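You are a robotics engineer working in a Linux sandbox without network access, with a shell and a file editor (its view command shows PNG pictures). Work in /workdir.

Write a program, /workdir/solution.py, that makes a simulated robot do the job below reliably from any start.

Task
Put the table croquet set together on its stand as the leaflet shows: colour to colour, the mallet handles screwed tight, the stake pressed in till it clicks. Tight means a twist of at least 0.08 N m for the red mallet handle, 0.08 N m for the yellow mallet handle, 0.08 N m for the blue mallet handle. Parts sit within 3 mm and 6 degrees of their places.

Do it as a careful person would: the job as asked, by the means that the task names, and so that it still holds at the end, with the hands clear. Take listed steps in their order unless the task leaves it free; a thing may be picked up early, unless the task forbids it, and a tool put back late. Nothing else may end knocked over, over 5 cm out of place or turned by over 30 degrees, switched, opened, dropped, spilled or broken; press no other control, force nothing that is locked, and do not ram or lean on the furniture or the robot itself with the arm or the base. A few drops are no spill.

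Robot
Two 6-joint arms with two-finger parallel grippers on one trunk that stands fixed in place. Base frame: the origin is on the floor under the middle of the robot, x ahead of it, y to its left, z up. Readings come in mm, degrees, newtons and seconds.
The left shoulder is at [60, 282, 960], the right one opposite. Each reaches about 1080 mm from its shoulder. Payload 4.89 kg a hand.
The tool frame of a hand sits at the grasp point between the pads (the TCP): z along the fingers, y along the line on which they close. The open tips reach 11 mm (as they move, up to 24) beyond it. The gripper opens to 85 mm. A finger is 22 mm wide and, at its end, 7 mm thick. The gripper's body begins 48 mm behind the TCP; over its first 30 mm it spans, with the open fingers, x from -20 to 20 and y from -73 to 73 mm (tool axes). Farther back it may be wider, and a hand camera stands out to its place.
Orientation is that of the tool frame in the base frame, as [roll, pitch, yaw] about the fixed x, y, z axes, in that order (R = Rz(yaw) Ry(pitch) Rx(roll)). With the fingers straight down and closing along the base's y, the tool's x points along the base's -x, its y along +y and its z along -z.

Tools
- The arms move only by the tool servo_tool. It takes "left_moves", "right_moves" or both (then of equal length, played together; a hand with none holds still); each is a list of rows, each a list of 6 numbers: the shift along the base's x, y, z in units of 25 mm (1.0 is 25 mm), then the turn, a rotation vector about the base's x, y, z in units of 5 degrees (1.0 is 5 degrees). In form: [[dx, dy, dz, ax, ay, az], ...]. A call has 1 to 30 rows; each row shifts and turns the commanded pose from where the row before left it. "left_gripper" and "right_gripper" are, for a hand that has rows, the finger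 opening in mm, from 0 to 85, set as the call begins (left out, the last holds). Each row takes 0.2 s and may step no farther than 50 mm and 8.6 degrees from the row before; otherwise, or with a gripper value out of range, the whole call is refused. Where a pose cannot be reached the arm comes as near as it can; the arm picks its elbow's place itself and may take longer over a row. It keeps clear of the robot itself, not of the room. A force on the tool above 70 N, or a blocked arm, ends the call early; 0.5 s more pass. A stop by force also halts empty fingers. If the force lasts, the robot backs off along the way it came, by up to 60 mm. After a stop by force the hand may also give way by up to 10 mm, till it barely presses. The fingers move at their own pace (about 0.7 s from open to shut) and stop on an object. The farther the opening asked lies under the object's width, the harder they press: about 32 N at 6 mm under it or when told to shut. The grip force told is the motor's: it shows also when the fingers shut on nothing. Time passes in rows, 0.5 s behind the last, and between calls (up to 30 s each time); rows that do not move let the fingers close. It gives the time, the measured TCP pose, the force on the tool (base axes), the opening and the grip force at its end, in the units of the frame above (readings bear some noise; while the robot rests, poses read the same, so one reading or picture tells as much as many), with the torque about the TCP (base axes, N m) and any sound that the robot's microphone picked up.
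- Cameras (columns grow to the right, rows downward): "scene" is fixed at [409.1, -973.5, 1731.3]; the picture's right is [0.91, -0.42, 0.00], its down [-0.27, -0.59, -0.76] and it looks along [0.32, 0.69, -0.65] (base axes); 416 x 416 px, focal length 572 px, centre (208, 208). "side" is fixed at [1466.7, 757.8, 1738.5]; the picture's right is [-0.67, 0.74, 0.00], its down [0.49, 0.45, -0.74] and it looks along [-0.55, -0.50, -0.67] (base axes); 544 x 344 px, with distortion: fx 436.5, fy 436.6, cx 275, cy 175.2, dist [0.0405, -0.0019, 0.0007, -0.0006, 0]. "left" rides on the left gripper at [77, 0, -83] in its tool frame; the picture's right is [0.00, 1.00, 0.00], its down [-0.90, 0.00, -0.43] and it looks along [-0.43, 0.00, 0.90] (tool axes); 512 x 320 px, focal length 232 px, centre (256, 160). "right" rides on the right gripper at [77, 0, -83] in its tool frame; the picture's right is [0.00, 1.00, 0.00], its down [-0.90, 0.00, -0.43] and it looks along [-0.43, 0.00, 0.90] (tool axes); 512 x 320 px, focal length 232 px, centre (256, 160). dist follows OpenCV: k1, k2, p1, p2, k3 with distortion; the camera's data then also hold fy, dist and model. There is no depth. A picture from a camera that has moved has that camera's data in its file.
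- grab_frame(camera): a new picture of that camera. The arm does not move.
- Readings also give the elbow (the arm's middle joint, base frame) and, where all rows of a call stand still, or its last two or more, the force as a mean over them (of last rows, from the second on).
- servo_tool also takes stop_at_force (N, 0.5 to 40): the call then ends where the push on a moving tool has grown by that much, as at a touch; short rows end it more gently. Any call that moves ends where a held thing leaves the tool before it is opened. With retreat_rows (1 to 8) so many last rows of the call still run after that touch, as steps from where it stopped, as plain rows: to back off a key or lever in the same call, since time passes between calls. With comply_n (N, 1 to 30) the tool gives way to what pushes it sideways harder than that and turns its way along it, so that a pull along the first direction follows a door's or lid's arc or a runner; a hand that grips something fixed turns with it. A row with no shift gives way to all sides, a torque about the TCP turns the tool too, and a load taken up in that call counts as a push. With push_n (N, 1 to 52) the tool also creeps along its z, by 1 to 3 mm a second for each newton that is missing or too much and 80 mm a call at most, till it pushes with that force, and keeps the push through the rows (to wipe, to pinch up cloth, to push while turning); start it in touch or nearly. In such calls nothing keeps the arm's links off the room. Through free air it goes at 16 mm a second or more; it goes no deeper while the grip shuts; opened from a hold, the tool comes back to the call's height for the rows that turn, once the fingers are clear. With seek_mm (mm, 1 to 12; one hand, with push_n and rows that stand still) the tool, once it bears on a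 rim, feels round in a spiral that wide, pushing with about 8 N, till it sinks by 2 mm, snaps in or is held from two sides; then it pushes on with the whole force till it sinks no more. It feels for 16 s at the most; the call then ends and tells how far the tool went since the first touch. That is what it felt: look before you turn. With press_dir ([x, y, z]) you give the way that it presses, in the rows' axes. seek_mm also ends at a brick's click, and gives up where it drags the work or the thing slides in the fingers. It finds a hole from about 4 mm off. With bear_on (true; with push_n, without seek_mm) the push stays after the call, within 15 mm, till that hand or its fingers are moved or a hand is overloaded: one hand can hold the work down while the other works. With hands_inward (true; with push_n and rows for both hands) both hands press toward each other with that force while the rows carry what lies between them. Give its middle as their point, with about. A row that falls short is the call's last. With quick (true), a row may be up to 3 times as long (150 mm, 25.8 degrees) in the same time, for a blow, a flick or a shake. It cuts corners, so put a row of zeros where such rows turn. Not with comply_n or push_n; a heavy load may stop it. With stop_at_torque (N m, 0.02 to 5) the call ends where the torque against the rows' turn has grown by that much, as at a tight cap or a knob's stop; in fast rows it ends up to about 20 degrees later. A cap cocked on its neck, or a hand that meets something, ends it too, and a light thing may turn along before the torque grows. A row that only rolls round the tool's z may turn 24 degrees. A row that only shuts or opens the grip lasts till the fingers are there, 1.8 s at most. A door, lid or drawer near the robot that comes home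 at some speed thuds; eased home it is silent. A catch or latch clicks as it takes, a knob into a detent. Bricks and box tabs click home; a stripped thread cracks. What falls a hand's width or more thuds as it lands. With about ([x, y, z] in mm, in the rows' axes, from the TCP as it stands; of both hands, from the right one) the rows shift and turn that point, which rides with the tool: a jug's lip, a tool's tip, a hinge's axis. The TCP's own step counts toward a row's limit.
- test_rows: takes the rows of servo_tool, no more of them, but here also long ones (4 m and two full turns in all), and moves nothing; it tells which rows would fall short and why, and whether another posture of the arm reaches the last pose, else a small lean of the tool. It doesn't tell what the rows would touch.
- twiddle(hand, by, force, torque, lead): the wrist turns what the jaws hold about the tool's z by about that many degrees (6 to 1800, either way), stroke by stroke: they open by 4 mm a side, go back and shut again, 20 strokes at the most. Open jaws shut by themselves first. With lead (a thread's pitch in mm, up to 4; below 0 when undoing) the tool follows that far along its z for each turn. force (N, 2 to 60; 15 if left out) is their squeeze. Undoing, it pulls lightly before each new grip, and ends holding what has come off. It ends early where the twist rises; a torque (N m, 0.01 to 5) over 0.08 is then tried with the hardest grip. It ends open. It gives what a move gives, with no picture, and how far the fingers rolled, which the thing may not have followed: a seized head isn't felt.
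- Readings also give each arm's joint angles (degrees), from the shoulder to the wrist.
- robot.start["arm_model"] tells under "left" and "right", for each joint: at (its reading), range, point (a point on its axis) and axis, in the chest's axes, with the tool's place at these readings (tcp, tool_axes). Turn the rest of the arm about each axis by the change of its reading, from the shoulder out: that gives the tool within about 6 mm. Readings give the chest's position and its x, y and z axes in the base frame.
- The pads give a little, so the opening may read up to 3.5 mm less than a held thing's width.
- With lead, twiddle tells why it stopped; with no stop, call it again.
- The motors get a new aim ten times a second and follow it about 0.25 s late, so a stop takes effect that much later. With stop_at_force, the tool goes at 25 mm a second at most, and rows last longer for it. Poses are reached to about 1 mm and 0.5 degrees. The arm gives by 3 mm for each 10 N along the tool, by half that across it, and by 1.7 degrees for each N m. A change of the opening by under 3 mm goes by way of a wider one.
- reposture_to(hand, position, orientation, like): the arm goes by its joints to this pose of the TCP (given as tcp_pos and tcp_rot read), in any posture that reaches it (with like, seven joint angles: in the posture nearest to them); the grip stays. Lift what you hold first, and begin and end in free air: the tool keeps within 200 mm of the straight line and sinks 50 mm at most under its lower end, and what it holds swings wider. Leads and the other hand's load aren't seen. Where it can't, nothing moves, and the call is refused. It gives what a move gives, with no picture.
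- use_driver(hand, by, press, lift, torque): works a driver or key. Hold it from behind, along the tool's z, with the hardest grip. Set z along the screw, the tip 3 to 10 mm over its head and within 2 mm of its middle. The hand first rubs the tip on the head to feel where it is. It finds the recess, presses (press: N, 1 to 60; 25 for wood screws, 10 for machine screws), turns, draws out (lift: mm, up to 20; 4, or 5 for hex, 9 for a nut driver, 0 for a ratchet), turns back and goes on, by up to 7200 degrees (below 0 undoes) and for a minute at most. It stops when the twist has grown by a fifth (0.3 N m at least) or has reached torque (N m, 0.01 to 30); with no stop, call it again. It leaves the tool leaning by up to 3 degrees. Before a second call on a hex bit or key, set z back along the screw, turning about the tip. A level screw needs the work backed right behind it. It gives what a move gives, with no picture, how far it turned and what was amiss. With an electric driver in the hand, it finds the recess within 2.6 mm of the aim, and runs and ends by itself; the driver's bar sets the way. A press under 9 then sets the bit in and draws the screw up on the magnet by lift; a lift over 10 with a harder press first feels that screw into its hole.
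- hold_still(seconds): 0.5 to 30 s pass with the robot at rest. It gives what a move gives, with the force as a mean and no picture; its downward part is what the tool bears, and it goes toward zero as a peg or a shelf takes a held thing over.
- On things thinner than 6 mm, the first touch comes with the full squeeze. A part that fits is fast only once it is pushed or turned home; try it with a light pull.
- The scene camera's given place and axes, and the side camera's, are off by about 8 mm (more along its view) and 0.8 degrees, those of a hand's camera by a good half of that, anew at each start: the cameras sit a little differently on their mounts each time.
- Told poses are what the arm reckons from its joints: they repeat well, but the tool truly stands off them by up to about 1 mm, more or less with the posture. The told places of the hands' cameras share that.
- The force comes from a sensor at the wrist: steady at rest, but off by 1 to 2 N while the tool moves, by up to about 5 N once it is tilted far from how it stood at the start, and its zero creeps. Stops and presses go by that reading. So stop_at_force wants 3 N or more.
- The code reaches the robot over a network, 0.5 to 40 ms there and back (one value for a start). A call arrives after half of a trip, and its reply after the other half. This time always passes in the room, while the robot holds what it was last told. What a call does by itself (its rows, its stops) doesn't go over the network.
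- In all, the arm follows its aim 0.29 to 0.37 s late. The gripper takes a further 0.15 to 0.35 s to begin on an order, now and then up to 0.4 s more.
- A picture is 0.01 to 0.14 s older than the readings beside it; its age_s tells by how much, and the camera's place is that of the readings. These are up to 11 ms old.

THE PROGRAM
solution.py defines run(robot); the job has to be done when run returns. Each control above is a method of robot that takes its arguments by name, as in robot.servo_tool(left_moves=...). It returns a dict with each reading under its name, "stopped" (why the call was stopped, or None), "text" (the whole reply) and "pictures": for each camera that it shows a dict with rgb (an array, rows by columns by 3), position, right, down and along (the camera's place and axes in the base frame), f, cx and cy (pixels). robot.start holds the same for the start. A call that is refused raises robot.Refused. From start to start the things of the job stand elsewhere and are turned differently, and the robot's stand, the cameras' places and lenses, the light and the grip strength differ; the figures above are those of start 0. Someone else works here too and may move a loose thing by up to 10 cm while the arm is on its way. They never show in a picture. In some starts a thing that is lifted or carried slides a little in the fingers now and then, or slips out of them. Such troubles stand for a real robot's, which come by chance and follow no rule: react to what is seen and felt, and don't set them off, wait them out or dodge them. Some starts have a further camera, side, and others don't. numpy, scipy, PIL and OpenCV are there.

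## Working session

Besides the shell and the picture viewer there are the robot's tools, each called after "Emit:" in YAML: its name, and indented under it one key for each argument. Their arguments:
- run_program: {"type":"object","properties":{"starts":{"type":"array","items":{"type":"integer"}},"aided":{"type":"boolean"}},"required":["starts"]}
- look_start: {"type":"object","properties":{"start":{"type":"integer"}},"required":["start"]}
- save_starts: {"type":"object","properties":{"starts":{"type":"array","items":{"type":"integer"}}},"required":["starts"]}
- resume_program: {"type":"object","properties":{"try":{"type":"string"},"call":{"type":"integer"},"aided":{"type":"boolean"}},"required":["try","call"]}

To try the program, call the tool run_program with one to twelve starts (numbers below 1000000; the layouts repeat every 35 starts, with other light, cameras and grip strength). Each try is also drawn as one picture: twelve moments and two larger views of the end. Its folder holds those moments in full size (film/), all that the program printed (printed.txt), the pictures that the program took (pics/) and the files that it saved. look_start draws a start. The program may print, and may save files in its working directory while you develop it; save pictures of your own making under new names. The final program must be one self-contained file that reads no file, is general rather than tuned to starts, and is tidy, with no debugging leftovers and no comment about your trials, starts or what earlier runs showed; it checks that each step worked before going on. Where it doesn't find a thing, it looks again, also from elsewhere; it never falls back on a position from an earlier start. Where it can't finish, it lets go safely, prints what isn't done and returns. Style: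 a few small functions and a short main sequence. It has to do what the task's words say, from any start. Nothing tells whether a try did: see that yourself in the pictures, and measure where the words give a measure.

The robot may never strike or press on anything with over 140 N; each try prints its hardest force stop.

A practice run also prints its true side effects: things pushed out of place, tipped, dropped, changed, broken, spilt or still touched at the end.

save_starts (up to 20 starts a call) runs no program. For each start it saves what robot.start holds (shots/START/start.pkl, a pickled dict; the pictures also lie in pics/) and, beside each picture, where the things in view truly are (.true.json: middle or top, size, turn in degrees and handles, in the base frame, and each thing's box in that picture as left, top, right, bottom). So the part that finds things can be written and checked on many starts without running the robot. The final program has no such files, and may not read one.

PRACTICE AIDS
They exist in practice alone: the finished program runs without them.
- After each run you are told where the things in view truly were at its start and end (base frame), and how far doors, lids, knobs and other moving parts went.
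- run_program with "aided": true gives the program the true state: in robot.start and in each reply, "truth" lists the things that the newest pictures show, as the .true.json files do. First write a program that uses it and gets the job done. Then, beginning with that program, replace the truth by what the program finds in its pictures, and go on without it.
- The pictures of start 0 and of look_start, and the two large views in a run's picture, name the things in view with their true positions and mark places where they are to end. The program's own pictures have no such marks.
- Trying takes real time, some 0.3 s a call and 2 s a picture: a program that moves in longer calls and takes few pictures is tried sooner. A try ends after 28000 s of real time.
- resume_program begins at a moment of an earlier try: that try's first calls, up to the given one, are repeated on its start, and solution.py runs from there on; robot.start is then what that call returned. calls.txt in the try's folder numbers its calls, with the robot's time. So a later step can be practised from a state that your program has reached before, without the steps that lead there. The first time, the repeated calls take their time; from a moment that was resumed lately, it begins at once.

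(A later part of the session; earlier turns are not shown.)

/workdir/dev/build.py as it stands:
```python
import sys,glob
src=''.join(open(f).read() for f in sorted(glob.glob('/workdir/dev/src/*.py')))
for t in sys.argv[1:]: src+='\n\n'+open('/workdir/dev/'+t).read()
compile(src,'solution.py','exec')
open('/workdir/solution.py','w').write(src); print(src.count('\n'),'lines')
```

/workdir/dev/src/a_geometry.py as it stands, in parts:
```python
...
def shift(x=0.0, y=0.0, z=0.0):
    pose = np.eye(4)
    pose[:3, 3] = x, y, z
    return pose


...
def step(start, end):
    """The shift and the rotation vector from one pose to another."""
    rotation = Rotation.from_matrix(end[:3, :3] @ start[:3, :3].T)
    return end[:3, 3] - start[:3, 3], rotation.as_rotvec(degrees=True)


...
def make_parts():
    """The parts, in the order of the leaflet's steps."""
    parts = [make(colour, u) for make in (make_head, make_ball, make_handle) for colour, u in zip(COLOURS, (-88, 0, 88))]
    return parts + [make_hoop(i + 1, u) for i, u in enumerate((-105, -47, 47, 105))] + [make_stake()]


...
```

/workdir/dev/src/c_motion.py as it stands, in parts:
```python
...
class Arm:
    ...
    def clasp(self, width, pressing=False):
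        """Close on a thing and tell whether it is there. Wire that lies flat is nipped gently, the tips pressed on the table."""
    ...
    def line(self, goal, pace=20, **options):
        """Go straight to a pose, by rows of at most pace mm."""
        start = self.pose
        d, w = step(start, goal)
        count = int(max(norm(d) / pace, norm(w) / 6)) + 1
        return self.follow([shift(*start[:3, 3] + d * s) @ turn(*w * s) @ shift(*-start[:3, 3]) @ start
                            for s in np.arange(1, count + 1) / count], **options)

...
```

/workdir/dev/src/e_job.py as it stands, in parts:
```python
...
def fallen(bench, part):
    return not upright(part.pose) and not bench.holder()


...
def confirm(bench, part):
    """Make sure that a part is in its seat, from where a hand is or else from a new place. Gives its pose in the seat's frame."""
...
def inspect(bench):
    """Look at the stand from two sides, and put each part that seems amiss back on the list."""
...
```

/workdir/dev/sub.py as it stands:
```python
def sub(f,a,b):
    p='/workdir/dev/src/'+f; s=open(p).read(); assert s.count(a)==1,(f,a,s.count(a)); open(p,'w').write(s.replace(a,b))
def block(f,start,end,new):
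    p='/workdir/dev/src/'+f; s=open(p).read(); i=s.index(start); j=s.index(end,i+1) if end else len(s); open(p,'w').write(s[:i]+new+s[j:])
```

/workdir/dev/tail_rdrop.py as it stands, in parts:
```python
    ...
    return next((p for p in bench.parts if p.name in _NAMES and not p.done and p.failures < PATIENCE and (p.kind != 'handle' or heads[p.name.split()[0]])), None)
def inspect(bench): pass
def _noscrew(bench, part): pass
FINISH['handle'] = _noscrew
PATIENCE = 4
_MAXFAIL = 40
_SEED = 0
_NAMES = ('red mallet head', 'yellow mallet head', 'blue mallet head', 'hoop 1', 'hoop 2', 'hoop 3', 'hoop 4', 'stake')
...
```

View /tmp/a.png

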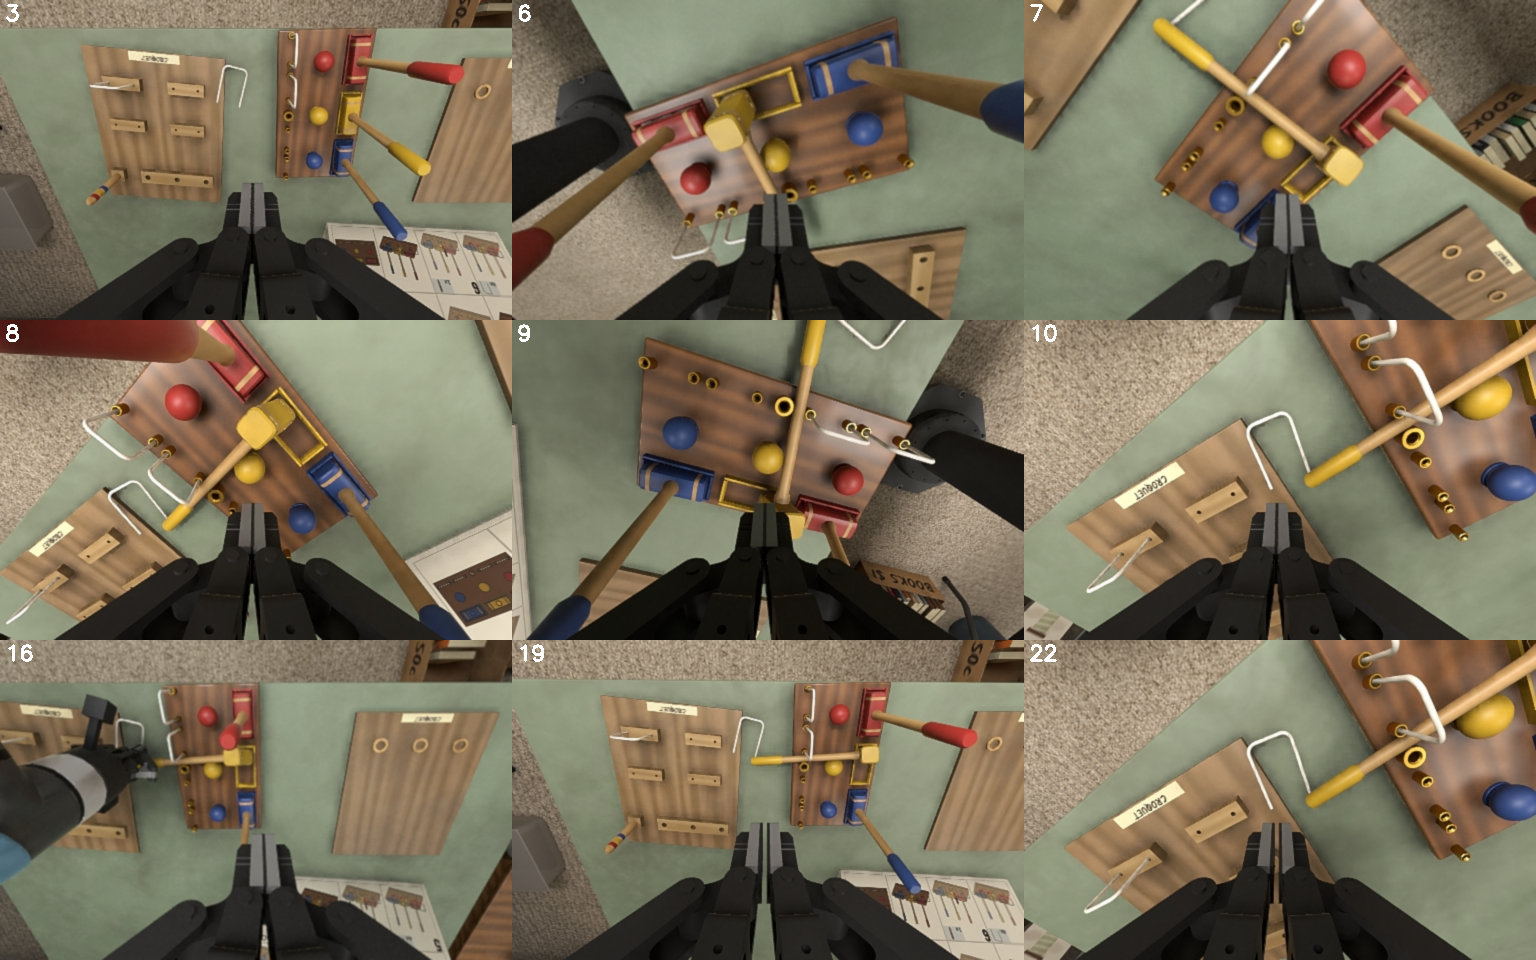

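```bash
cd /workdir/dev; python3 - <<'E'
from sub import *
block('e_job.py','''        flat = part.kind == "hoop" and fallen(bench, part)''','''                return arm, inv(part.pose) @ arm.pose, tare''','''        wire = part.kind == "hoop" and fallen(bench, part)
        spare = wire * (24.5 - abs(hold[1, 3]))     # how far the tips are to reach past the wire
        touched = arm.line(tool @ shift(z=7 * (wire and spare < 4.5)), stop_at_force=6)["stopped"]
        if norm(step(arm.pose, tool)[0]) < (5 + spare if touched else 7.5):
            if tare - arm.weight > 2.5 and not fallen(bench, part):     # closing would drag what the tips rest on
                arm.line(arm.pose @ shift(z=-3))
            if arm.clasp(width, bool(wire and touched)):
''')
E
sed -n '/^def grasp/,/^def withdraw/p' src/e_job.py
python3 - <<'E'
s=open('/workdir/dev/tail_rdrop.py').read()
i=s.index("_SEED = 0")
s=s[:i]+'''_SEED = 1
_NAMES = [p.name for p in make_parts()]
_DROP = ['hoop 2', 'hoop 4', 'stake']
PATIENCE = 5
'''
s=s.replace("def inspect(bench): pass\n","")
s=s.replace("def _noscrew(bench, part): pass\nFINISH['handle'] = _noscrew\n","def _noscrew(bench, part): confirm(bench, part)\nFINISH['handle'] = _noscrew\ndef inspect(bench): pass\n")
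open('/workdir/dev/tail_rdrop2.py','w').write(s)
E
python3 build.py tail_log.py tail_job.py tail_rdrop2.py
```

```text
def grasp(bench, part, goal):
    """Close the fingers on a part. Gives the arm, its hold, and the weight that it felt with the hand empty."""
    for _ in range(2):
        arm, hold, width, opening = approach(bench, part, goal)
        tool = part.pose @ hold
        arm.line(tool @ shift(z=-40))
        tare = arm.weight
        wire = part.kind == "hoop" and fallen(bench, part)
        spare = wire * (24.5 - abs(hold[1, 3]))     # how far the tips are to reach past the wire
        touched = arm.line(tool @ shift(z=7 * (wire and spare < 4.5)), stop_at_force=6)["stopped"]
        if norm(step(arm.pose, tool)[0]) < (5 + spare if touched else 7.5):
            if tare - arm.weight > 2.5 and not fallen(bench, part):     # closing would drag what the tips rest on
                arm.line(arm.pose @ shift(z=-3))
            if arm.clasp(width, bool(wire and touched)):
                return arm, inv(part.pose) @ arm.pose, tare
        bench.misses.append(tool[:3, 3])
        withdraw(arm, opening)
    raise Trouble("the fingers did not close on it")


def withdraw(arm, opening):
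1673 lines
```

Emit:
run_program:
  starts: [400,402,404,406,408,410,412,414,416,418,419,421]
  aided: true

```text
start 400: the program ran to its end; ended at 1403 s after 617 calls; force stops 0; side effects: none; picture: runs/043_start400/film.png
truly, at the start (base frame, mm): croquet stand middle [801.0, 6.0, 758.0], turned -178.0 degrees; red mallet head middle [715.0, 141.0, 753.0], turned -1.0 degrees; red croquet ball middle [844.0, 389.0, 764.0], turned 177.0 degrees; yellow mallet head middle [633.0, 267.0, 761.0], turned -61.0 degrees; yellow croquet ball middle [799.0, 530.0, 756.0], turned -149.0 degrees; blue mallet head middle [840.0, 451.0, 761.0], turned 25.0 degrees; blue croquet ball middle [889.0, 200.0, 756.0], turned 60.0 degrees; wire hoop middle [679.0, -235.0, 782.0], turned -90.0 degrees; wire hoop middle [754.0, -235.0, 782.0], turned -90.0 degrees; wire hoop middle [678.0, -345.0, 782.0], turned -90.0 degrees; wire hoop middle [753.0, -345.0, 782.0], turned -90.0 degrees; red mallet handle middle [865.0, -320.0, 849.0], turned -90.0 degrees; yellow mallet handle middle [865.0, -200.0, 849.0], turned -90.0 degrees; blue mallet handle middle [865.0, -260.0, 849.0], turned -90.0 degrees; striped stake middle [865.0, -380.0, 803.0], turned -90.0 degrees; croquet parts board middle [758.0, 368.0, 746.0], turned -90.0 degrees
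truly, at the end (base frame, mm): croquet stand middle [713.0, -23.0, 758.0], turned -178.0 degrees; red mallet head middle [802.0, -70.0, 773.0], turned 3.0 degrees; red croquet ball middle [800.0, -14.0, 778.0], turned 150.0 degrees; yellow mallet head middle [714.0, -74.0, 773.0], turned 2.0 degrees; yellow croquet ball middle [712.0, -17.0, 778.0], turned 126.0 degrees; blue mallet head middle [627.0, -77.0, 773.0], turned 2.0 degrees; blue croquet ball middle [624.0, -21.0, 778.0], turned 30.0 degrees; wire hoop middle [757.0, 39.0, 794.0], turned 2.0 degrees; wire hoop middle [815.0, 39.0, 794.0], turned 3.0 degrees; wire hoop middle [663.0, 33.0, 794.0], turned 2.0 degrees; wire hoop middle [606.0, 31.0, 794.0], turned -178.0 degrees; red mallet handle middle [802.0, -70.0, 884.0], turned -71.0 degrees; yellow mallet handle middle [714.0, -74.0, 884.0], turned -74.0 degrees; blue mallet handle middle [627.0, -77.0, 884.0], turned -73.0 degrees; striped stake middle [710.0, 35.0, 816.0], turned -38.0 degrees; croquet parts board middle [756.0, 366.0, 746.0], turned -90.0 degrees
truly, parts that move: toaster cancel button slides from 0 (shut) to 2 (open) mm: -0 at the start, -0 to -0 on the way, -0 at the end; toaster lever slides from 0 (shut) to 76 (open) mm: -0 at the start, -0 to -0 on the way, -0 at the end; toaster browning dial turns from 0 (shut) to 250 (open) degrees: 100 at the start, 100 to 100 on the way, 100 at the end
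blue mallet head: it slipped out of the fingers
hoop 2: it slipped out of the fingers
hoop 2: it slipped out of the fingers
hoop 2: it slipped out of the fingers
hoop 4: it slipped out of the fingers
hoop 4: it slipped out of the fingers
stake: it slipped out of the fingers
stake: it slipped out of the fingers
stake: no way was found to take it
stake: the fingers did not close on it
The set is together.

start 402: the program ran to its end; ended at 1194 s after 547 calls; force stops 0; side effects: cq stake on the floor; picture: runs/043_start402/film.png
truly, at the start (base frame, mm): croquet stand middle [855.0, 36.0, 758.0], turned -96.0 degrees; red mallet head middle [656.0, 175.0, 753.0], turned 24.0 degrees; red croquet ball middle [772.0, 530.0, 756.0], turned 154.0 degrees; yellow mallet head middle [883.0, 292.0, 761.0], turned -14.0 degrees; yellow croquet ball middle [766.0, 282.0, 764.0], turned 143.0 degrees; blue mallet head middle [784.0, 387.0, 761.0], turned 6.0 degrees; blue croquet ball middle [916.0, 412.0, 764.0], turned 59.0 degrees; wire hoop middle [668.0, -255.0, 782.0], turned -77.0 degrees; wire hoop middle [741.0, -238.0, 782.0], turned -77.0 degrees; wire hoop middle [692.0, -362.0, 782.0], turned -77.0 degrees; wire hoop middle [765.0, -345.0, 782.0], turned -77.0 degrees; red mallet handle middle [868.0, -296.0, 849.0], turned -77.0 degrees; yellow mallet handle middle [841.0, -179.0, 849.0], turned -77.0 degrees; blue mallet handle middle [855.0, -238.0, 849.0], turned -77.0 degrees; striped stake middle [882.0, -355.0, 803.0], turned -77.0 degrees; croquet parts board middle [774.0, -287.0, 751.0], turned -77.0 degrees
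truly, at the end (base frame, mm): croquet stand middle [719.0, 5.0, 758.0], turned -96.0 degrees; red mallet head middle [779.0, 87.0, 773.0], turned 84.0 degrees; red croquet ball middle [723.0, 93.0, 778.0], turned 57.0 degrees; yellow mallet head middle [768.0, 1.0, 773.0], turned -96.0 degrees; yellow croquet ball middle [713.0, 6.0, 778.0], turned 107.0 degrees; blue mallet head middle [760.0, -87.0, 773.0], turned -96.0 degrees; blue croquet ball middle [704.0, -82.0, 778.0], turned 26.0 degrees; wire hoop middle [668.0, 58.0, 794.0], turned 84.0 degrees; wire hoop middle [672.0, 116.0, 794.0], turned -96.0 degrees; wire hoop middle [652.0, -93.0, 794.0], turned -96.0 degrees; wire hoop middle [655.0, -36.0, 794.0], turned -96.0 degrees; red mallet handle middle [779.0, 87.0, 884.0], turned -48.0 degrees; yellow mallet handle middle [768.0, 1.0, 884.0], turned -68.0 degrees; blue mallet handle middle [760.0, -87.0, 884.0], turned -14.0 degrees; striped stake middle [398.0, 30.0, 7.0], turned 130.0 degrees; croquet parts board middle [775.0, 370.0, 746.0], turned -90.0 degrees
truly, parts that move: toaster cancel button slides from 0 (shut) to 2 (open) mm: -0 at the start, -0 to -0 on the way, -0 at the end
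blue mallet handle: it does not sit in its place
blue mallet handle: it does not sit in its place
hoop 2: it slipped out of the fingers
hoop 2: the hoop is not where it was
hoop 4: it slipped out of the fingers
stake: it slipped out of the fingers
stake: it was not found
stake: it was not found
stake: it was not found
Not done: stake

start 404: the program ran to its end; ended at 977 s after 450 calls; force stops 0; side effects: none; picture: runs/043_start404/film.png
truly, at the start (base frame, mm): croquet stand middle [783.0, 12.0, 758.0], turned 90.0 degrees; red mallet head middle [740.0, 223.0, 758.0], turned 79.0 degrees; red croquet ball middle [635.0, 192.0, 756.0], turned -30.0 degrees; yellow mallet head middle [761.0, 301.0, 761.0], turned 4.0 degrees; yellow croquet ball middle [601.0, 288.0, 756.0], turned 134.0 degrees; blue mallet head middle [905.0, 367.0, 761.0], turned -161.0 degrees; blue croquet ball middle [921.0, 284.0, 764.0], turned -178.0 degrees; wire hoop middle [679.0, -235.0, 782.0], turned -90.0 degrees; wire hoop middle [754.0, -235.0, 782.0], turned -90.0 degrees; wire hoop middle [678.0, -345.0, 782.0], turned -90.0 degrees; wire hoop middle [753.0, -345.0, 782.0], turned -90.0 degrees; red mallet handle middle [865.0, -320.0, 849.0], turned -90.0 degrees; yellow mallet handle middle [865.0, -200.0, 849.0], turned -90.0 degrees; blue mallet handle middle [865.0, -260.0, 849.0], turned -90.0 degrees; striped stake middle [865.0, -380.0, 803.0], turned -90.0 degrees; croquet parts board middle [775.0, -290.0, 751.0], turned -90.0 degrees
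truly, at the end (base frame, mm): croquet stand middle [783.0, 12.0, 758.0], turned 90.0 degrees; red mallet head middle [734.0, -76.0, 773.0], turned 90.0 degrees; red croquet ball middle [789.0, -76.0, 778.0], turned -61.0 degrees; yellow mallet head middle [734.0, 11.0, 773.0], turned -90.0 degrees; yellow croquet ball middle [789.0, 12.0, 778.0], turned 103.0 degrees; blue mallet head middle [734.0, 101.0, 773.0], turned 90.0 degrees; blue croquet ball middle [790.0, 100.0, 778.0], turned -178.0 degrees; wire hoop middle [842.0, -36.0, 794.0], turned -90.0 degrees; wire hoop middle [842.0, -93.0, 794.0], turned -90.0 degrees; wire hoop middle [677.0, -239.0, 750.0], turned 0.0 degrees; wire hoop middle [843.0, 59.0, 794.0], turned -90.0 degrees; red mallet handle middle [734.0, -76.0, 884.0], turned -71.0 degrees; yellow mallet handle middle [734.0, 11.0, 884.0], turned -73.0 degrees; blue mallet handle middle [734.0, 101.0, 884.0], turned -57.0 degrees; striped stake middle [841.0, 12.0, 816.0], turned -71.0 degrees; croquet parts board middle [775.0, 370.0, 746.0], turned -90.0 degrees
hoop 2: it slipped out of the fingers
hoop 4: it slipped out of the fingers
hoop 4: the fingers did not close on it
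hoop 4: no way was found to take it
hoop 4: no way was found to take it
hoop 4: no way was found to take it
stake: it slipped out of the fingers
Not done: hoop 4

start 406: the program ran to its end; ended at 1432 s after 606 calls; force stops 0; side effects: cq hoop3 on the floor; picture: runs/043_start406/film.png
truly, at the start (base frame, mm): croquet stand middle [818.0, 112.0, 758.0], turned 158.0 degrees; red mallet head middle [663.0, 427.0, 759.0], turned -116.0 degrees; red croquet ball middle [676.0, 284.0, 764.0], turned 77.0 degrees; yellow mallet head middle [819.0, 302.0, 761.0], turned 112.0 degrees; yellow croquet ball middle [811.0, 534.0, 756.0], turned 69.0 degrees; blue mallet head middle [828.0, 431.0, 761.0], turned 155.0 degrees; blue croquet ball middle [961.0, 357.0, 764.0], turned 179.0 degrees; wire hoop middle [729.0, -235.0, 782.0], turned -90.0 degrees; wire hoop middle [804.0, -235.0, 782.0], turned -90.0 degrees; wire hoop middle [728.0, -345.0, 782.0], turned -90.0 degrees; wire hoop middle [803.0, -345.0, 782.0], turned -90.0 degrees; red mallet handle middle [915.0, -320.0, 849.0], turned -90.0 degrees; yellow mallet handle middle [915.0, -200.0, 849.0], turned -90.0 degrees; blue mallet handle middle [915.0, -260.0, 849.0], turned -90.0 degrees; striped stake middle [915.0, -380.0, 803.0], turned -90.0 degrees; croquet parts board middle [825.0, 370.0, 746.0], turned -90.0 degrees
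truly, at the end (base frame, mm): croquet stand middle [742.0, 6.0, 758.0], turned 113.0 degrees; red mallet head middle [731.0, -94.0, 773.0], turned 113.0 degrees; red croquet ball middle [782.0, -73.0, 778.0], turned 41.0 degrees; yellow mallet head middle [697.0, -14.0, 773.0], turned 113.0 degrees; yellow croquet ball middle [747.0, 8.0, 778.0], turned 17.0 degrees; blue mallet head middle [661.0, 66.0, 773.0], turned 114.0 degrees; blue croquet ball middle [712.0, 89.0, 778.0], turned 173.0 degrees; wire hoop middle [835.0, -68.0, 794.0], turned -67.0 degrees; wire hoop middle [753.0, 125.0, 794.0], turned -66.0 degrees; wire hoop middle [774.0, 71.0, 794.0], turned -67.0 degrees; wire hoop middle [1010.0, -695.0, 2.0], turned -128.0 degrees; red mallet handle middle [731.0, -94.0, 884.0], turned -70.0 degrees; yellow mallet handle middle [697.0, -14.0, 884.0], turned -60.0 degrees; blue mallet handle middle [661.0, 66.0, 884.0], turned -61.0 degrees; striped stake middle [795.0, 29.0, 816.0], turned 79.0 degrees; croquet parts board middle [825.0, 370.0, 746.0], turned -90.0 degrees
hoop 2: it slipped out of the fingers
hoop 2: it slipped out of the fingers
hoop 2: it slipped out of the fingers
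hoop 2: it slipped out of the fingers
hoop 2: it slipped out of the fingers
hoop 4: it slipped out of the fingers
hoop 4: there is no place to look from
hoop 4: there is no place to look from
stake: it slipped out of the fingers
hoop 1: it does not sit in its place
hoop 1: no way was found to take it
hoop 1: it slipped out of the fingers
hoop 1: no way was found to take it
Not done: hoop 2

start 408: the program ran to its end; ended at 882 s after 413 calls; force stops 0; side effects: none; picture: runs/043_start408/film.png
truly, at the start (base frame, mm): croquet stand middle [763.0, 85.0, 758.0], turned -23.0 degrees; red mallet head middle [909.0, 259.0, 761.0], turned -154.0 degrees; red croquet ball middle [627.0, 397.0, 764.0], turned -175.0 degrees; yellow mallet head middle [607.0, 272.0, 757.0], turned 81.0 degrees; yellow croquet ball middle [858.0, 385.0, 764.0], turned 177.0 degrees; blue mallet head middle [679.0, 520.0, 753.0], turned -3.0 degrees; blue croquet ball middle [794.0, 271.0, 764.0], turned -12.0 degrees; wire hoop middle [675.0, -225.0, 782.0], turned -96.0 degrees; wire hoop middle [749.0, -233.0, 782.0], turned -96.0 degrees; wire hoop middle [664.0, -335.0, 782.0], turned -96.0 degrees; wire hoop middle [739.0, -342.0, 782.0], turned -96.0 degrees; red mallet handle middle [852.0, -328.0, 849.0], turned -96.0 degrees; yellow mallet handle middle [863.0, -209.0, 849.0], turned -96.0 degrees; blue mallet handle middle [858.0, -268.0, 849.0], turned -96.0 degrees; striped stake middle [846.0, -388.0, 803.0], turned -96.0 degrees; croquet parts board middle [775.0, 370.0, 746.0], turned -90.0 degrees
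truly, at the end (base frame, mm): croquet stand middle [718.0, 55.0, 758.0], turned -5.0 degrees; red mallet head middle [635.0, 113.0, 773.0], turned 175.0 degrees; red croquet ball middle [630.0, 57.0, 778.0], turned -180.0 degrees; yellow mallet head middle [722.0, 106.0, 773.0], turned 175.0 degrees; yellow croquet ball middle [717.0, 49.0, 778.0], turned 172.0 degrees; blue mallet head middle [809.0, 97.0, 773.0], turned -5.0 degrees; blue croquet ball middle [805.0, 42.0, 778.0], turned -17.0 degrees; wire hoop middle [666.0, 2.0, 794.0], turned -5.0 degrees; wire hoop middle [609.0, 7.0, 794.0], turned -5.0 degrees; wire hoop middle [760.0, -6.0, 794.0], turned -5.0 degrees; wire hoop middle [818.0, -12.0, 794.0], turned 175.0 degrees; red mallet handle middle [635.0, 113.0, 884.0], turned -64.0 degrees; yellow mallet handle middle [722.0, 106.0, 884.0], turned -75.0 degrees; blue mallet handle middle [809.0, 97.0, 884.0], turned -67.0 degrees; striped stake middle [713.0, -2.0, 816.0], turned -8.0 degrees; croquet parts board middle [775.0, 370.0, 746.0], turned -90.0 degrees
hoop 2: it slipped out of the fingers
hoop 4: it slipped out of the fingers
stake: it slipped out of the fingers
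The set is together.

start 410: the program ran to its end; ended at 1271 s after 514 calls; force stops 0; side effects: none; picture: runs/043_start410/film.png
truly, at the start (base frame, mm): croquet stand middle [755.0, -43.0, 758.0], turned -168.0 degrees; red mallet head middle [775.0, 560.0, 753.0], turned -51.0 degrees; red croquet ball middle [843.0, 297.0, 764.0], turned 170.0 degrees; yellow mallet head middle [639.0, 495.0, 758.0], turned -89.0 degrees; yellow croquet ball middle [794.0, 119.0, 756.0], turned 89.0 degrees; blue mallet head middle [904.0, 421.0, 761.0], turned 171.0 degrees; blue croquet ball middle [927.0, 252.0, 764.0], turned 5.0 degrees; wire hoop middle [679.0, -235.0, 782.0], turned -90.0 degrees; wire hoop middle [754.0, -235.0, 782.0], turned -90.0 degrees; wire hoop middle [678.0, -345.0, 782.0], turned -90.0 degrees; wire hoop middle [753.0, -345.0, 782.0], turned -90.0 degrees; red mallet handle middle [865.0, -320.0, 849.0], turned -90.0 degrees; yellow mallet handle middle [865.0, -200.0, 849.0], turned -90.0 degrees; blue mallet handle middle [865.0, -260.0, 849.0], turned -90.0 degrees; striped stake middle [865.0, -380.0, 803.0], turned -90.0 degrees; croquet parts board middle [782.0, 350.0, 746.0], turned -91.0 degrees
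truly, at the end (base frame, mm): croquet stand middle [726.0, -58.0, 758.0], turned -177.0 degrees; red mallet head middle [817.0, -102.0, 773.0], turned -177.0 degrees; red croquet ball middle [814.0, -47.0, 778.0], turned 142.0 degrees; yellow mallet head middle [729.0, -108.0, 773.0], turned -176.0 degrees; yellow croquet ball middle [726.0, -52.0, 778.0], turned 63.0 degrees; blue mallet head middle [642.0, -113.0, 773.0], turned -177.0 degrees; blue croquet ball middle [638.0, -57.0, 778.0], turned -22.0 degrees; wire hoop middle [928.0, -112.0, 742.0], turned 96.0 degrees; wire hoop middle [828.0, 7.0, 794.0], turned 3.0 degrees; wire hoop middle [754.0, -247.0, 757.0], turned 15.0 degrees; wire hoop middle [676.0, -4.0, 794.0], turned 3.0 degrees; red mallet handle middle [817.0, -102.0, 884.0], turned -74.0 degrees; yellow mallet handle middle [729.0, -108.0, 884.0], turned -84.0 degrees; blue mallet handle middle [642.0, -113.0, 884.0], turned -74.0 degrees; striped stake middle [723.0, 0.0, 816.0], turned -79.0 degrees; croquet parts board middle [782.0, 350.0, 746.0], turned -91.0 degrees
truly, parts that move: toaster browning dial turns from 0 (shut) to 250 (open) degrees: 100 at the start, 100 to 100 on the way, 100 at the end
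hoop 2: it slipped out of the fingers
hoop 2: no way was found to take it
hoop 2: no way was found to take it
hoop 2: no way was found to take it
hoop 2: no way was found to take it
hoop 4: it slipped out of the fingers
hoop 4: no way was found to take it
hoop 4: no way was found to take it
hoop 4: no way was found to take it
hoop 4: no way was found to take it
stake: it slipped out of the fingers
Not done: hoop 2, hoop 4

start 412: the program ran to its end; ended at 1168 s after 561 calls; force stops 0; side effects: none; picture: runs/043_start412/film.png
truly, at the start (base frame, mm): croquet stand middle [852.0, 59.0, 758.0], turned 90.0 degrees; red mallet head middle [900.0, 416.0, 761.0], turned -31.0 degrees; red croquet ball middle [678.0, 167.0, 756.0], turned 14.0 degrees; yellow mallet head middle [634.0, 502.0, 758.0], turned -21.0 degrees; yellow croquet ball middle [783.0, 545.0, 756.0], turned -49.0 degrees; blue mallet head middle [604.0, 195.0, 753.0], turned 109.0 degrees; blue croquet ball middle [660.0, 317.0, 764.0], turned -116.0 degrees; wire hoop middle [679.0, -235.0, 782.0], turned -90.0 degrees; wire hoop middle [754.0, -235.0, 782.0], turned -90.0 degrees; wire hoop middle [678.0, -345.0, 782.0], turned -90.0 degrees; wire hoop middle [753.0, -345.0, 782.0], turned -90.0 degrees; red mallet handle middle [865.0, -320.0, 849.0], turned -90.0 degrees; yellow mallet handle middle [865.0, -200.0, 849.0], turned -90.0 degrees; blue mallet handle middle [865.0, -260.0, 849.0], turned -90.0 degrees; striped stake middle [865.0, -380.0, 803.0], turned -90.0 degrees; croquet parts board middle [775.0, -290.0, 751.0], turned -90.0 degrees
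truly, at the end (base frame, mm): croquet stand middle [746.0, 0.0, 758.0], turned 90.0 degrees; red mallet head middle [696.0, -87.0, 773.0], turned -90.0 degrees; red croquet ball middle [752.0, -88.0, 778.0], turned 44.0 degrees; yellow mallet head middle [696.0, 1.0, 773.0], turned -90.0 degrees; yellow croquet ball middle [752.0, 0.0, 778.0], turned -139.0 degrees; blue mallet head middle [697.0, 87.0, 773.0], turned 90.0 degrees; blue croquet ball middle [752.0, 88.0, 778.0], turned -146.0 degrees; wire hoop middle [802.0, -47.0, 794.0], turned -90.0 degrees; wire hoop middle [805.0, -105.0, 794.0], turned -90.0 degrees; wire hoop middle [714.0, 9.0, 781.0], turned 0.0 degrees; wire hoop middle [805.0, 47.0, 794.0], turned -90.0 degrees; red mallet handle middle [696.0, -87.0, 884.0], turned -75.0 degrees; yellow mallet handle middle [696.0, 1.0, 884.0], turned -79.0 degrees; blue mallet handle middle [697.0, 87.0, 884.0], turned -59.0 degrees; striped stake middle [804.0, 0.0, 816.0], turned -18.0 degrees; croquet parts board middle [775.0, 370.0, 746.0], turned -90.0 degrees
truly, parts that move: toaster cancel button slides from 0 (shut) to 2 (open) mm: -0 at the start, -0 to -0 on the way, -0 at the end
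yellow mallet head: it did not go in
yellow mallet head: it did not go in
hoop 2: it slipped out of the fingers
hoop 4: it slipped out of the fingers
hoop 4: the hoop is not where it was
hoop 1: it does not sit in its place
hoop 4: the hoop is not where it was
hoop 1: it does not sit in its place
hoop 4: the hoop is not where it was
hoop 4: it was not found
stake: it slipped out of the fingers
Not done: hoop 4

start 414: the program ran to its end; ended at 1308 s after 567 calls; force stops 0; side effects: none; picture: runs/043_start414/film.png
truly, at the start (base frame, mm): croquet stand middle [777.0, 28.0, 758.0], turned 86.0 degrees; red mallet head middle [732.0, 267.0, 761.0], turned 127.0 degrees; red croquet ball middle [637.0, -8.0, 756.0], turned -43.0 degrees; yellow mallet head middle [671.0, 550.0, 753.0], turned 155.0 degrees; yellow croquet ball middle [607.0, 310.0, 756.0], turned 169.0 degrees; blue mallet head middle [908.0, 213.0, 753.0], turned -156.0 degrees; blue croquet ball middle [941.0, 392.0, 756.0], turned 162.0 degrees; wire hoop middle [659.0, -232.0, 782.0], turned -91.0 degrees; wire hoop middle [734.0, -233.0, 782.0], turned -91.0 degrees; wire hoop middle [657.0, -342.0, 782.0], turned -91.0 degrees; wire hoop middle [732.0, -343.0, 782.0], turned -91.0 degrees; red mallet handle middle [844.0, -320.0, 849.0], turned -91.0 degrees; yellow mallet handle middle [846.0, -200.0, 849.0], turned -91.0 degrees; blue mallet handle middle [845.0, -260.0, 849.0], turned -91.0 degrees; striped stake middle [843.0, -380.0, 803.0], turned -91.0 degrees; croquet parts board middle [754.0, -289.0, 751.0], turned -91.0 degrees
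truly, at the end (base frame, mm): croquet stand middle [777.0, 28.0, 758.0], turned 86.0 degrees; red mallet head middle [722.0, -56.0, 773.0], turned 86.0 degrees; red croquet ball middle [777.0, -60.0, 778.0], turned -10.0 degrees; yellow mallet head middle [727.0, 31.0, 773.0], turned 87.0 degrees; yellow croquet ball middle [783.0, 28.0, 778.0], turned 154.0 degrees; blue mallet head middle [733.0, 120.0, 773.0], turned 86.0 degrees; blue croquet ball middle [788.0, 116.0, 778.0], turned 125.0 degrees; wire hoop middle [834.0, -22.0, 794.0], turned -94.0 degrees; wire hoop middle [829.0, -80.0, 794.0], turned -93.0 degrees; wire hoop middle [843.0, 129.0, 794.0], turned 86.0 degrees; wire hoop middle [840.0, 72.0, 794.0], turned -94.0 degrees; red mallet handle middle [722.0, -56.0, 884.0], turned -67.0 degrees; yellow mallet handle middle [727.0, 31.0, 884.0], turned -72.0 degrees; blue mallet handle middle [733.0, 120.0, 884.0], turned -67.0 degrees; striped stake middle [835.0, 25.0, 816.0], turned 79.0 degrees; croquet parts board middle [775.0, 370.0, 746.0], turned -90.0 degrees
truly, parts that move: toaster cancel button slides from 0 (shut) to 2 (open) mm: -0 at the start, -0 to -0 on the way, -0 at the end
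yellow mallet head: it slipped out of the fingers
hoop 2: it slipped out of the fingers
hoop 4: it slipped out of the fingers
stake: it slipped out of the fingers
stake: the fingers did not close on it
stake: the fingers did not close on it
stake: the fingers did not close on it
The set is together.

start 416: the program ran to its end; ended at 869 s after 402 calls; force stops 0; side effects: none; picture: runs/043_start416/film.png
truly, at the start (base frame, mm): croquet stand middle [692.0, 39.0, 758.0], turned -104.0 degrees; red mallet head middle [638.0, 419.0, 761.0], turned 89.0 degrees; red croquet ball middle [733.0, 228.0, 756.0], turned 48.0 degrees; yellow mallet head middle [775.0, 276.0, 761.0], turned -107.0 degrees; yellow croquet ball middle [845.0, 70.0, 756.0], turned 38.0 degrees; blue mallet head middle [619.0, 322.0, 759.0], turned -44.0 degrees; blue croquet ball middle [745.0, 396.0, 764.0], turned -67.0 degrees; wire hoop middle [664.0, -229.0, 782.0], turned -92.0 degrees; wire hoop middle [739.0, -232.0, 782.0], turned -92.0 degrees; wire hoop middle [660.0, -339.0, 782.0], turned -92.0 degrees; wire hoop middle [735.0, -342.0, 782.0], turned -92.0 degrees; red mallet handle middle [847.0, -321.0, 849.0], turned -92.0 degrees; yellow mallet handle middle [852.0, -201.0, 849.0], turned -92.0 degrees; blue mallet handle middle [849.0, -261.0, 849.0], turned -92.0 degrees; striped stake middle [845.0, -381.0, 803.0], turned -92.0 degrees; croquet parts board middle [758.0, -288.0, 751.0], turned -92.0 degrees
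truly, at the end (base frame, mm): croquet stand middle [692.0, 39.0, 758.0], turned -103.0 degrees; red mallet head middle [761.0, 112.0, 773.0], turned -104.0 degrees; red croquet ball middle [706.0, 126.0, 778.0], turned 33.0 degrees; yellow mallet head middle [741.0, 27.0, 773.0], turned -103.0 degrees; yellow croquet ball middle [686.0, 40.0, 778.0], turned 24.0 degrees; blue mallet head middle [720.0, -59.0, 773.0], turned -103.0 degrees; blue croquet ball middle [665.0, -45.0, 778.0], turned -111.0 degrees; wire hoop middle [658.0, 155.0, 794.0], turned -103.0 degrees; wire hoop middle [645.0, 99.0, 794.0], turned -103.0 degrees; wire hoop middle [623.0, 7.0, 794.0], turned -103.0 degrees; wire hoop middle [611.0, -49.0, 794.0], turned -103.0 degrees; red mallet handle middle [761.0, 112.0, 884.0], turned -58.0 degrees; yellow mallet handle middle [741.0, 27.0, 884.0], turned -75.0 degrees; blue mallet handle middle [720.0, -59.0, 884.0], turned -78.0 degrees; striped stake middle [635.0, 53.0, 816.0], turned 110.0 degrees; croquet parts board middle [780.0, 370.0, 746.0], turned -88.0 degrees
red mallet head: it slipped out of the fingers
hoop 1: it slipped out of the fingers
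hoop 2: it slipped out of the fingers
hoop 4: it slipped out of the fingers
stake: it slipped out of the fingers
The set is together.

start 418: the program ran to its end; ended at 908 s after 428 calls; force stops 0; side effects: none; picture: runs/043_start418/film.png
truly, at the start (base frame, mm): croquet stand middle [796.0, -64.0, 758.0], turned 100.0 degrees; red mallet head middle [905.0, 137.0, 758.0], turned -153.0 degrees; red croquet ball middle [677.0, 151.0, 764.0], turned 30.0 degrees; yellow mallet head middle [679.0, 384.0, 758.0], turned -74.0 degrees; yellow croquet ball middle [852.0, 200.0, 764.0], turned -81.0 degrees; blue mallet head middle [615.0, 218.0, 759.0], turned -50.0 degrees; blue croquet ball middle [630.0, 316.0, 764.0], turned 143.0 degrees; wire hoop middle [678.0, -335.0, 782.0], turned -90.0 degrees; wire hoop middle [753.0, -335.0, 782.0], turned -90.0 degrees; wire hoop middle [678.0, -445.0, 782.0], turned -90.0 degrees; wire hoop middle [753.0, -445.0, 782.0], turned -90.0 degrees; red mallet handle middle [865.0, -420.0, 849.0], turned -90.0 degrees; yellow mallet handle middle [865.0, -300.0, 849.0], turned -90.0 degrees; blue mallet handle middle [865.0, -360.0, 849.0], turned -90.0 degrees; striped stake middle [865.0, -480.0, 803.0], turned -90.0 degrees; croquet parts board middle [775.0, -390.0, 751.0], turned -90.0 degrees
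truly, at the end (base frame, mm): croquet stand middle [707.0, -66.0, 758.0], turned 100.0 degrees; red mallet head middle [674.0, -162.0, 773.0], turned 100.0 degrees; red croquet ball middle [728.0, -151.0, 778.0], turned 10.0 degrees; yellow mallet head middle [658.0, -73.0, 773.0], turned -80.0 degrees; yellow croquet ball middle [713.0, -65.0, 778.0], turned -102.0 degrees; blue mallet head middle [643.0, 13.0, 773.0], turned -80.0 degrees; blue croquet ball middle [698.0, 22.0, 778.0], turned 123.0 degrees; wire hoop middle [771.0, -102.0, 794.0], turned 100.0 degrees; wire hoop middle [783.0, -159.0, 794.0], turned 100.0 degrees; wire hoop middle [758.0, -10.0, 794.0], turned -80.0 degrees; wire hoop middle [748.0, 48.0, 794.0], turned -80.0 degrees; red mallet handle middle [674.0, -162.0, 884.0], turned -63.0 degrees; yellow mallet handle middle [658.0, -73.0, 884.0], turned -63.0 degrees; blue mallet handle middle [643.0, 13.0, 884.0], turned -66.0 degrees; striped stake middle [764.0, -56.0, 816.0], turned -34.0 degrees; toaster lever middle [750.0, 741.0, 866.0], slid to -0.0 (shut 0.0, open 76.0)
truly, parts that move: toaster cancel button slides from 0 (shut) to 2 (open) mm: -0 at the start, -0 to -0 on the way, -0 at the end; toaster lever slides from 0 (shut) to 76 (open) mm: -0 at the start, -0 to -0 on the way, -0 at the end
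hoop 2: it slipped out of the fingers
hoop 2: the fingers did not close on it
hoop 4: it slipped out of the fingers
stake: it slipped out of the fingers
The set is together.

start 419: the program ran to its end; ended at 720 s after 355 calls; force stops 0; side effects: none; picture: runs/043_start419/film.png
truly, at the start (base frame, mm): croquet stand middle [791.0, 10.0, 758.0], turned -8.0 degrees; red mallet head middle [662.0, 546.0, 753.0], turned 14.0 degrees; red croquet ball middle [696.0, 156.0, 756.0], turned -19.0 degrees; yellow mallet head middle [905.0, 387.0, 761.0], turned -178.0 degrees; yellow croquet ball middle [661.0, 349.0, 764.0], turned -52.0 degrees; blue mallet head middle [802.0, 386.0, 761.0], turned -84.0 degrees; blue croquet ball middle [838.0, 174.0, 756.0], turned -167.0 degrees; wire hoop middle [674.0, -227.0, 782.0], turned -95.0 degrees; wire hoop middle [749.0, -234.0, 782.0], turned -95.0 degrees; wire hoop middle [664.0, -337.0, 782.0], turned -95.0 degrees; wire hoop middle [738.0, -344.0, 782.0], turned -95.0 degrees; red mallet handle middle [851.0, -329.0, 849.0], turned -95.0 degrees; yellow mallet handle middle [863.0, -210.0, 849.0], turned -95.0 degrees; blue mallet handle middle [857.0, -270.0, 849.0], turned -95.0 degrees; striped stake middle [846.0, -389.0, 803.0], turned -95.0 degrees; croquet parts board middle [775.0, 370.0, 746.0], turned -90.0 degrees
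truly, at the end (base frame, mm): croquet stand middle [717.0, 10.0, 758.0], turned 1.0 degrees; red mallet head middle [628.0, 58.0, 773.0], turned 1.0 degrees; red croquet ball middle [629.0, 2.0, 778.0], turned -48.0 degrees; yellow mallet head middle [716.0, 59.0, 773.0], turned -179.0 degrees; yellow croquet ball middle [717.0, 4.0, 778.0], turned -81.0 degrees; blue mallet head middle [804.0, 61.0, 773.0], turned -179.0 degrees; blue croquet ball middle [805.0, 5.0, 778.0], turned -166.0 degrees; wire hoop middle [671.0, -50.0, 794.0], turned -179.0 degrees; wire hoop middle [613.0, -51.0, 794.0], turned 1.0 degrees; wire hoop middle [764.0, -48.0, 794.0], turned 1.0 degrees; wire hoop middle [823.0, -46.0, 794.0], turned 1.0 degrees; red mallet handle middle [628.0, 58.0, 884.0], turned -63.0 degrees; yellow mallet handle middle [716.0, 59.0, 884.0], turned -81.0 degrees; blue mallet handle middle [804.0, 61.0, 884.0], turned -70.0 degrees; striped stake middle [718.0, -48.0, 816.0], turned -52.0 degrees; croquet parts board middle [775.0, 370.0, 746.0], turned -90.0 degrees
truly, parts that move: toaster lever slides from 0 (shut) to 76 (open) mm: -0 at the start, -0 to -0 on the way, -0 at the end; toaster cancel button slides from 0 (shut) to 2 (open) mm: -0 at the start, -0 to -0 on the way, -0 at the end
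hoop 2: it slipped out of the fingers
hoop 4: it slipped out of the fingers
stake: it slipped out of the fingers
The set is together.

start 421: the program ran to its end; ended at 865 s after 422 calls; force stops 0; side effects: none; picture: runs/043_start421/film.png
truly, at the start (base frame, mm): croquet stand middle [750.0, 47.0, 758.0], turned 85.0 degrees; red mallet head middle [785.0, 426.0, 761.0], turned -166.0 degrees; red croquet ball middle [899.0, 308.0, 764.0], turned 102.0 degrees; yellow mallet head middle [859.0, 381.0, 761.0], turned -176.0 degrees; yellow croquet ball middle [613.0, 81.0, 756.0], turned 21.0 degrees; blue mallet head middle [936.0, 167.0, 753.0], turned 56.0 degrees; blue croquet ball middle [626.0, 196.0, 756.0], turned -171.0 degrees; wire hoop middle [679.0, -235.0, 782.0], turned -90.0 degrees; wire hoop middle [754.0, -235.0, 782.0], turned -90.0 degrees; wire hoop middle [678.0, -345.0, 782.0], turned -90.0 degrees; wire hoop middle [753.0, -345.0, 782.0], turned -90.0 degrees; red mallet handle middle [865.0, -320.0, 849.0], turned -90.0 degrees; yellow mallet handle middle [865.0, -200.0, 849.0], turned -90.0 degrees; blue mallet handle middle [865.0, -260.0, 849.0], turned -90.0 degrees; striped stake middle [865.0, -380.0, 803.0], turned -90.0 degrees; croquet parts board middle [775.0, -290.0, 751.0], turned -90.0 degrees
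truly, at the end (base frame, mm): croquet stand middle [750.0, 47.0, 758.0], turned 85.0 degrees; red mallet head middle [693.0, -37.0, 773.0], turned 85.0 degrees; red croquet ball middle [748.0, -42.0, 778.0], turned 67.0 degrees; yellow mallet head middle [701.0, 52.0, 773.0], turned 84.0 degrees; yellow croquet ball middle [756.0, 46.0, 778.0], turned 16.0 degrees; blue mallet head middle [709.0, 139.0, 773.0], turned 85.0 degrees; blue croquet ball middle [764.0, 134.0, 778.0], turned -177.0 degrees; wire hoop middle [801.0, -5.0, 794.0], turned -95.0 degrees; wire hoop middle [799.0, -64.0, 794.0], turned -95.0 degrees; wire hoop middle [846.0, 26.0, 752.0], turned 11.0 degrees; wire hoop middle [813.0, 88.0, 794.0], turned -95.0 degrees; red mallet handle middle [693.0, -37.0, 884.0], turned -65.0 degrees; yellow mallet handle middle [701.0, 52.0, 884.0], turned -73.0 degrees; blue mallet handle middle [709.0, 139.0, 884.0], turned -42.0 degrees; striped stake middle [808.0, 41.0, 816.0], turned 60.0 degrees; croquet parts board middle [784.0, 368.0, 746.0], turned -87.0 degrees
truly, parts that move: toaster cancel button slides from 0 (shut) to 2 (open) mm: -0 at the start, -0 to -0 on the way, -0 at the end
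hoop 2: it slipped out of the fingers
hoop 4: it slipped out of the fingers
hoop 4: it was not found
hoop 4: it slipped out of the fingers
hoop 4: it was not found
stake: it slipped out of the fingers
Not done: hoop 4
```

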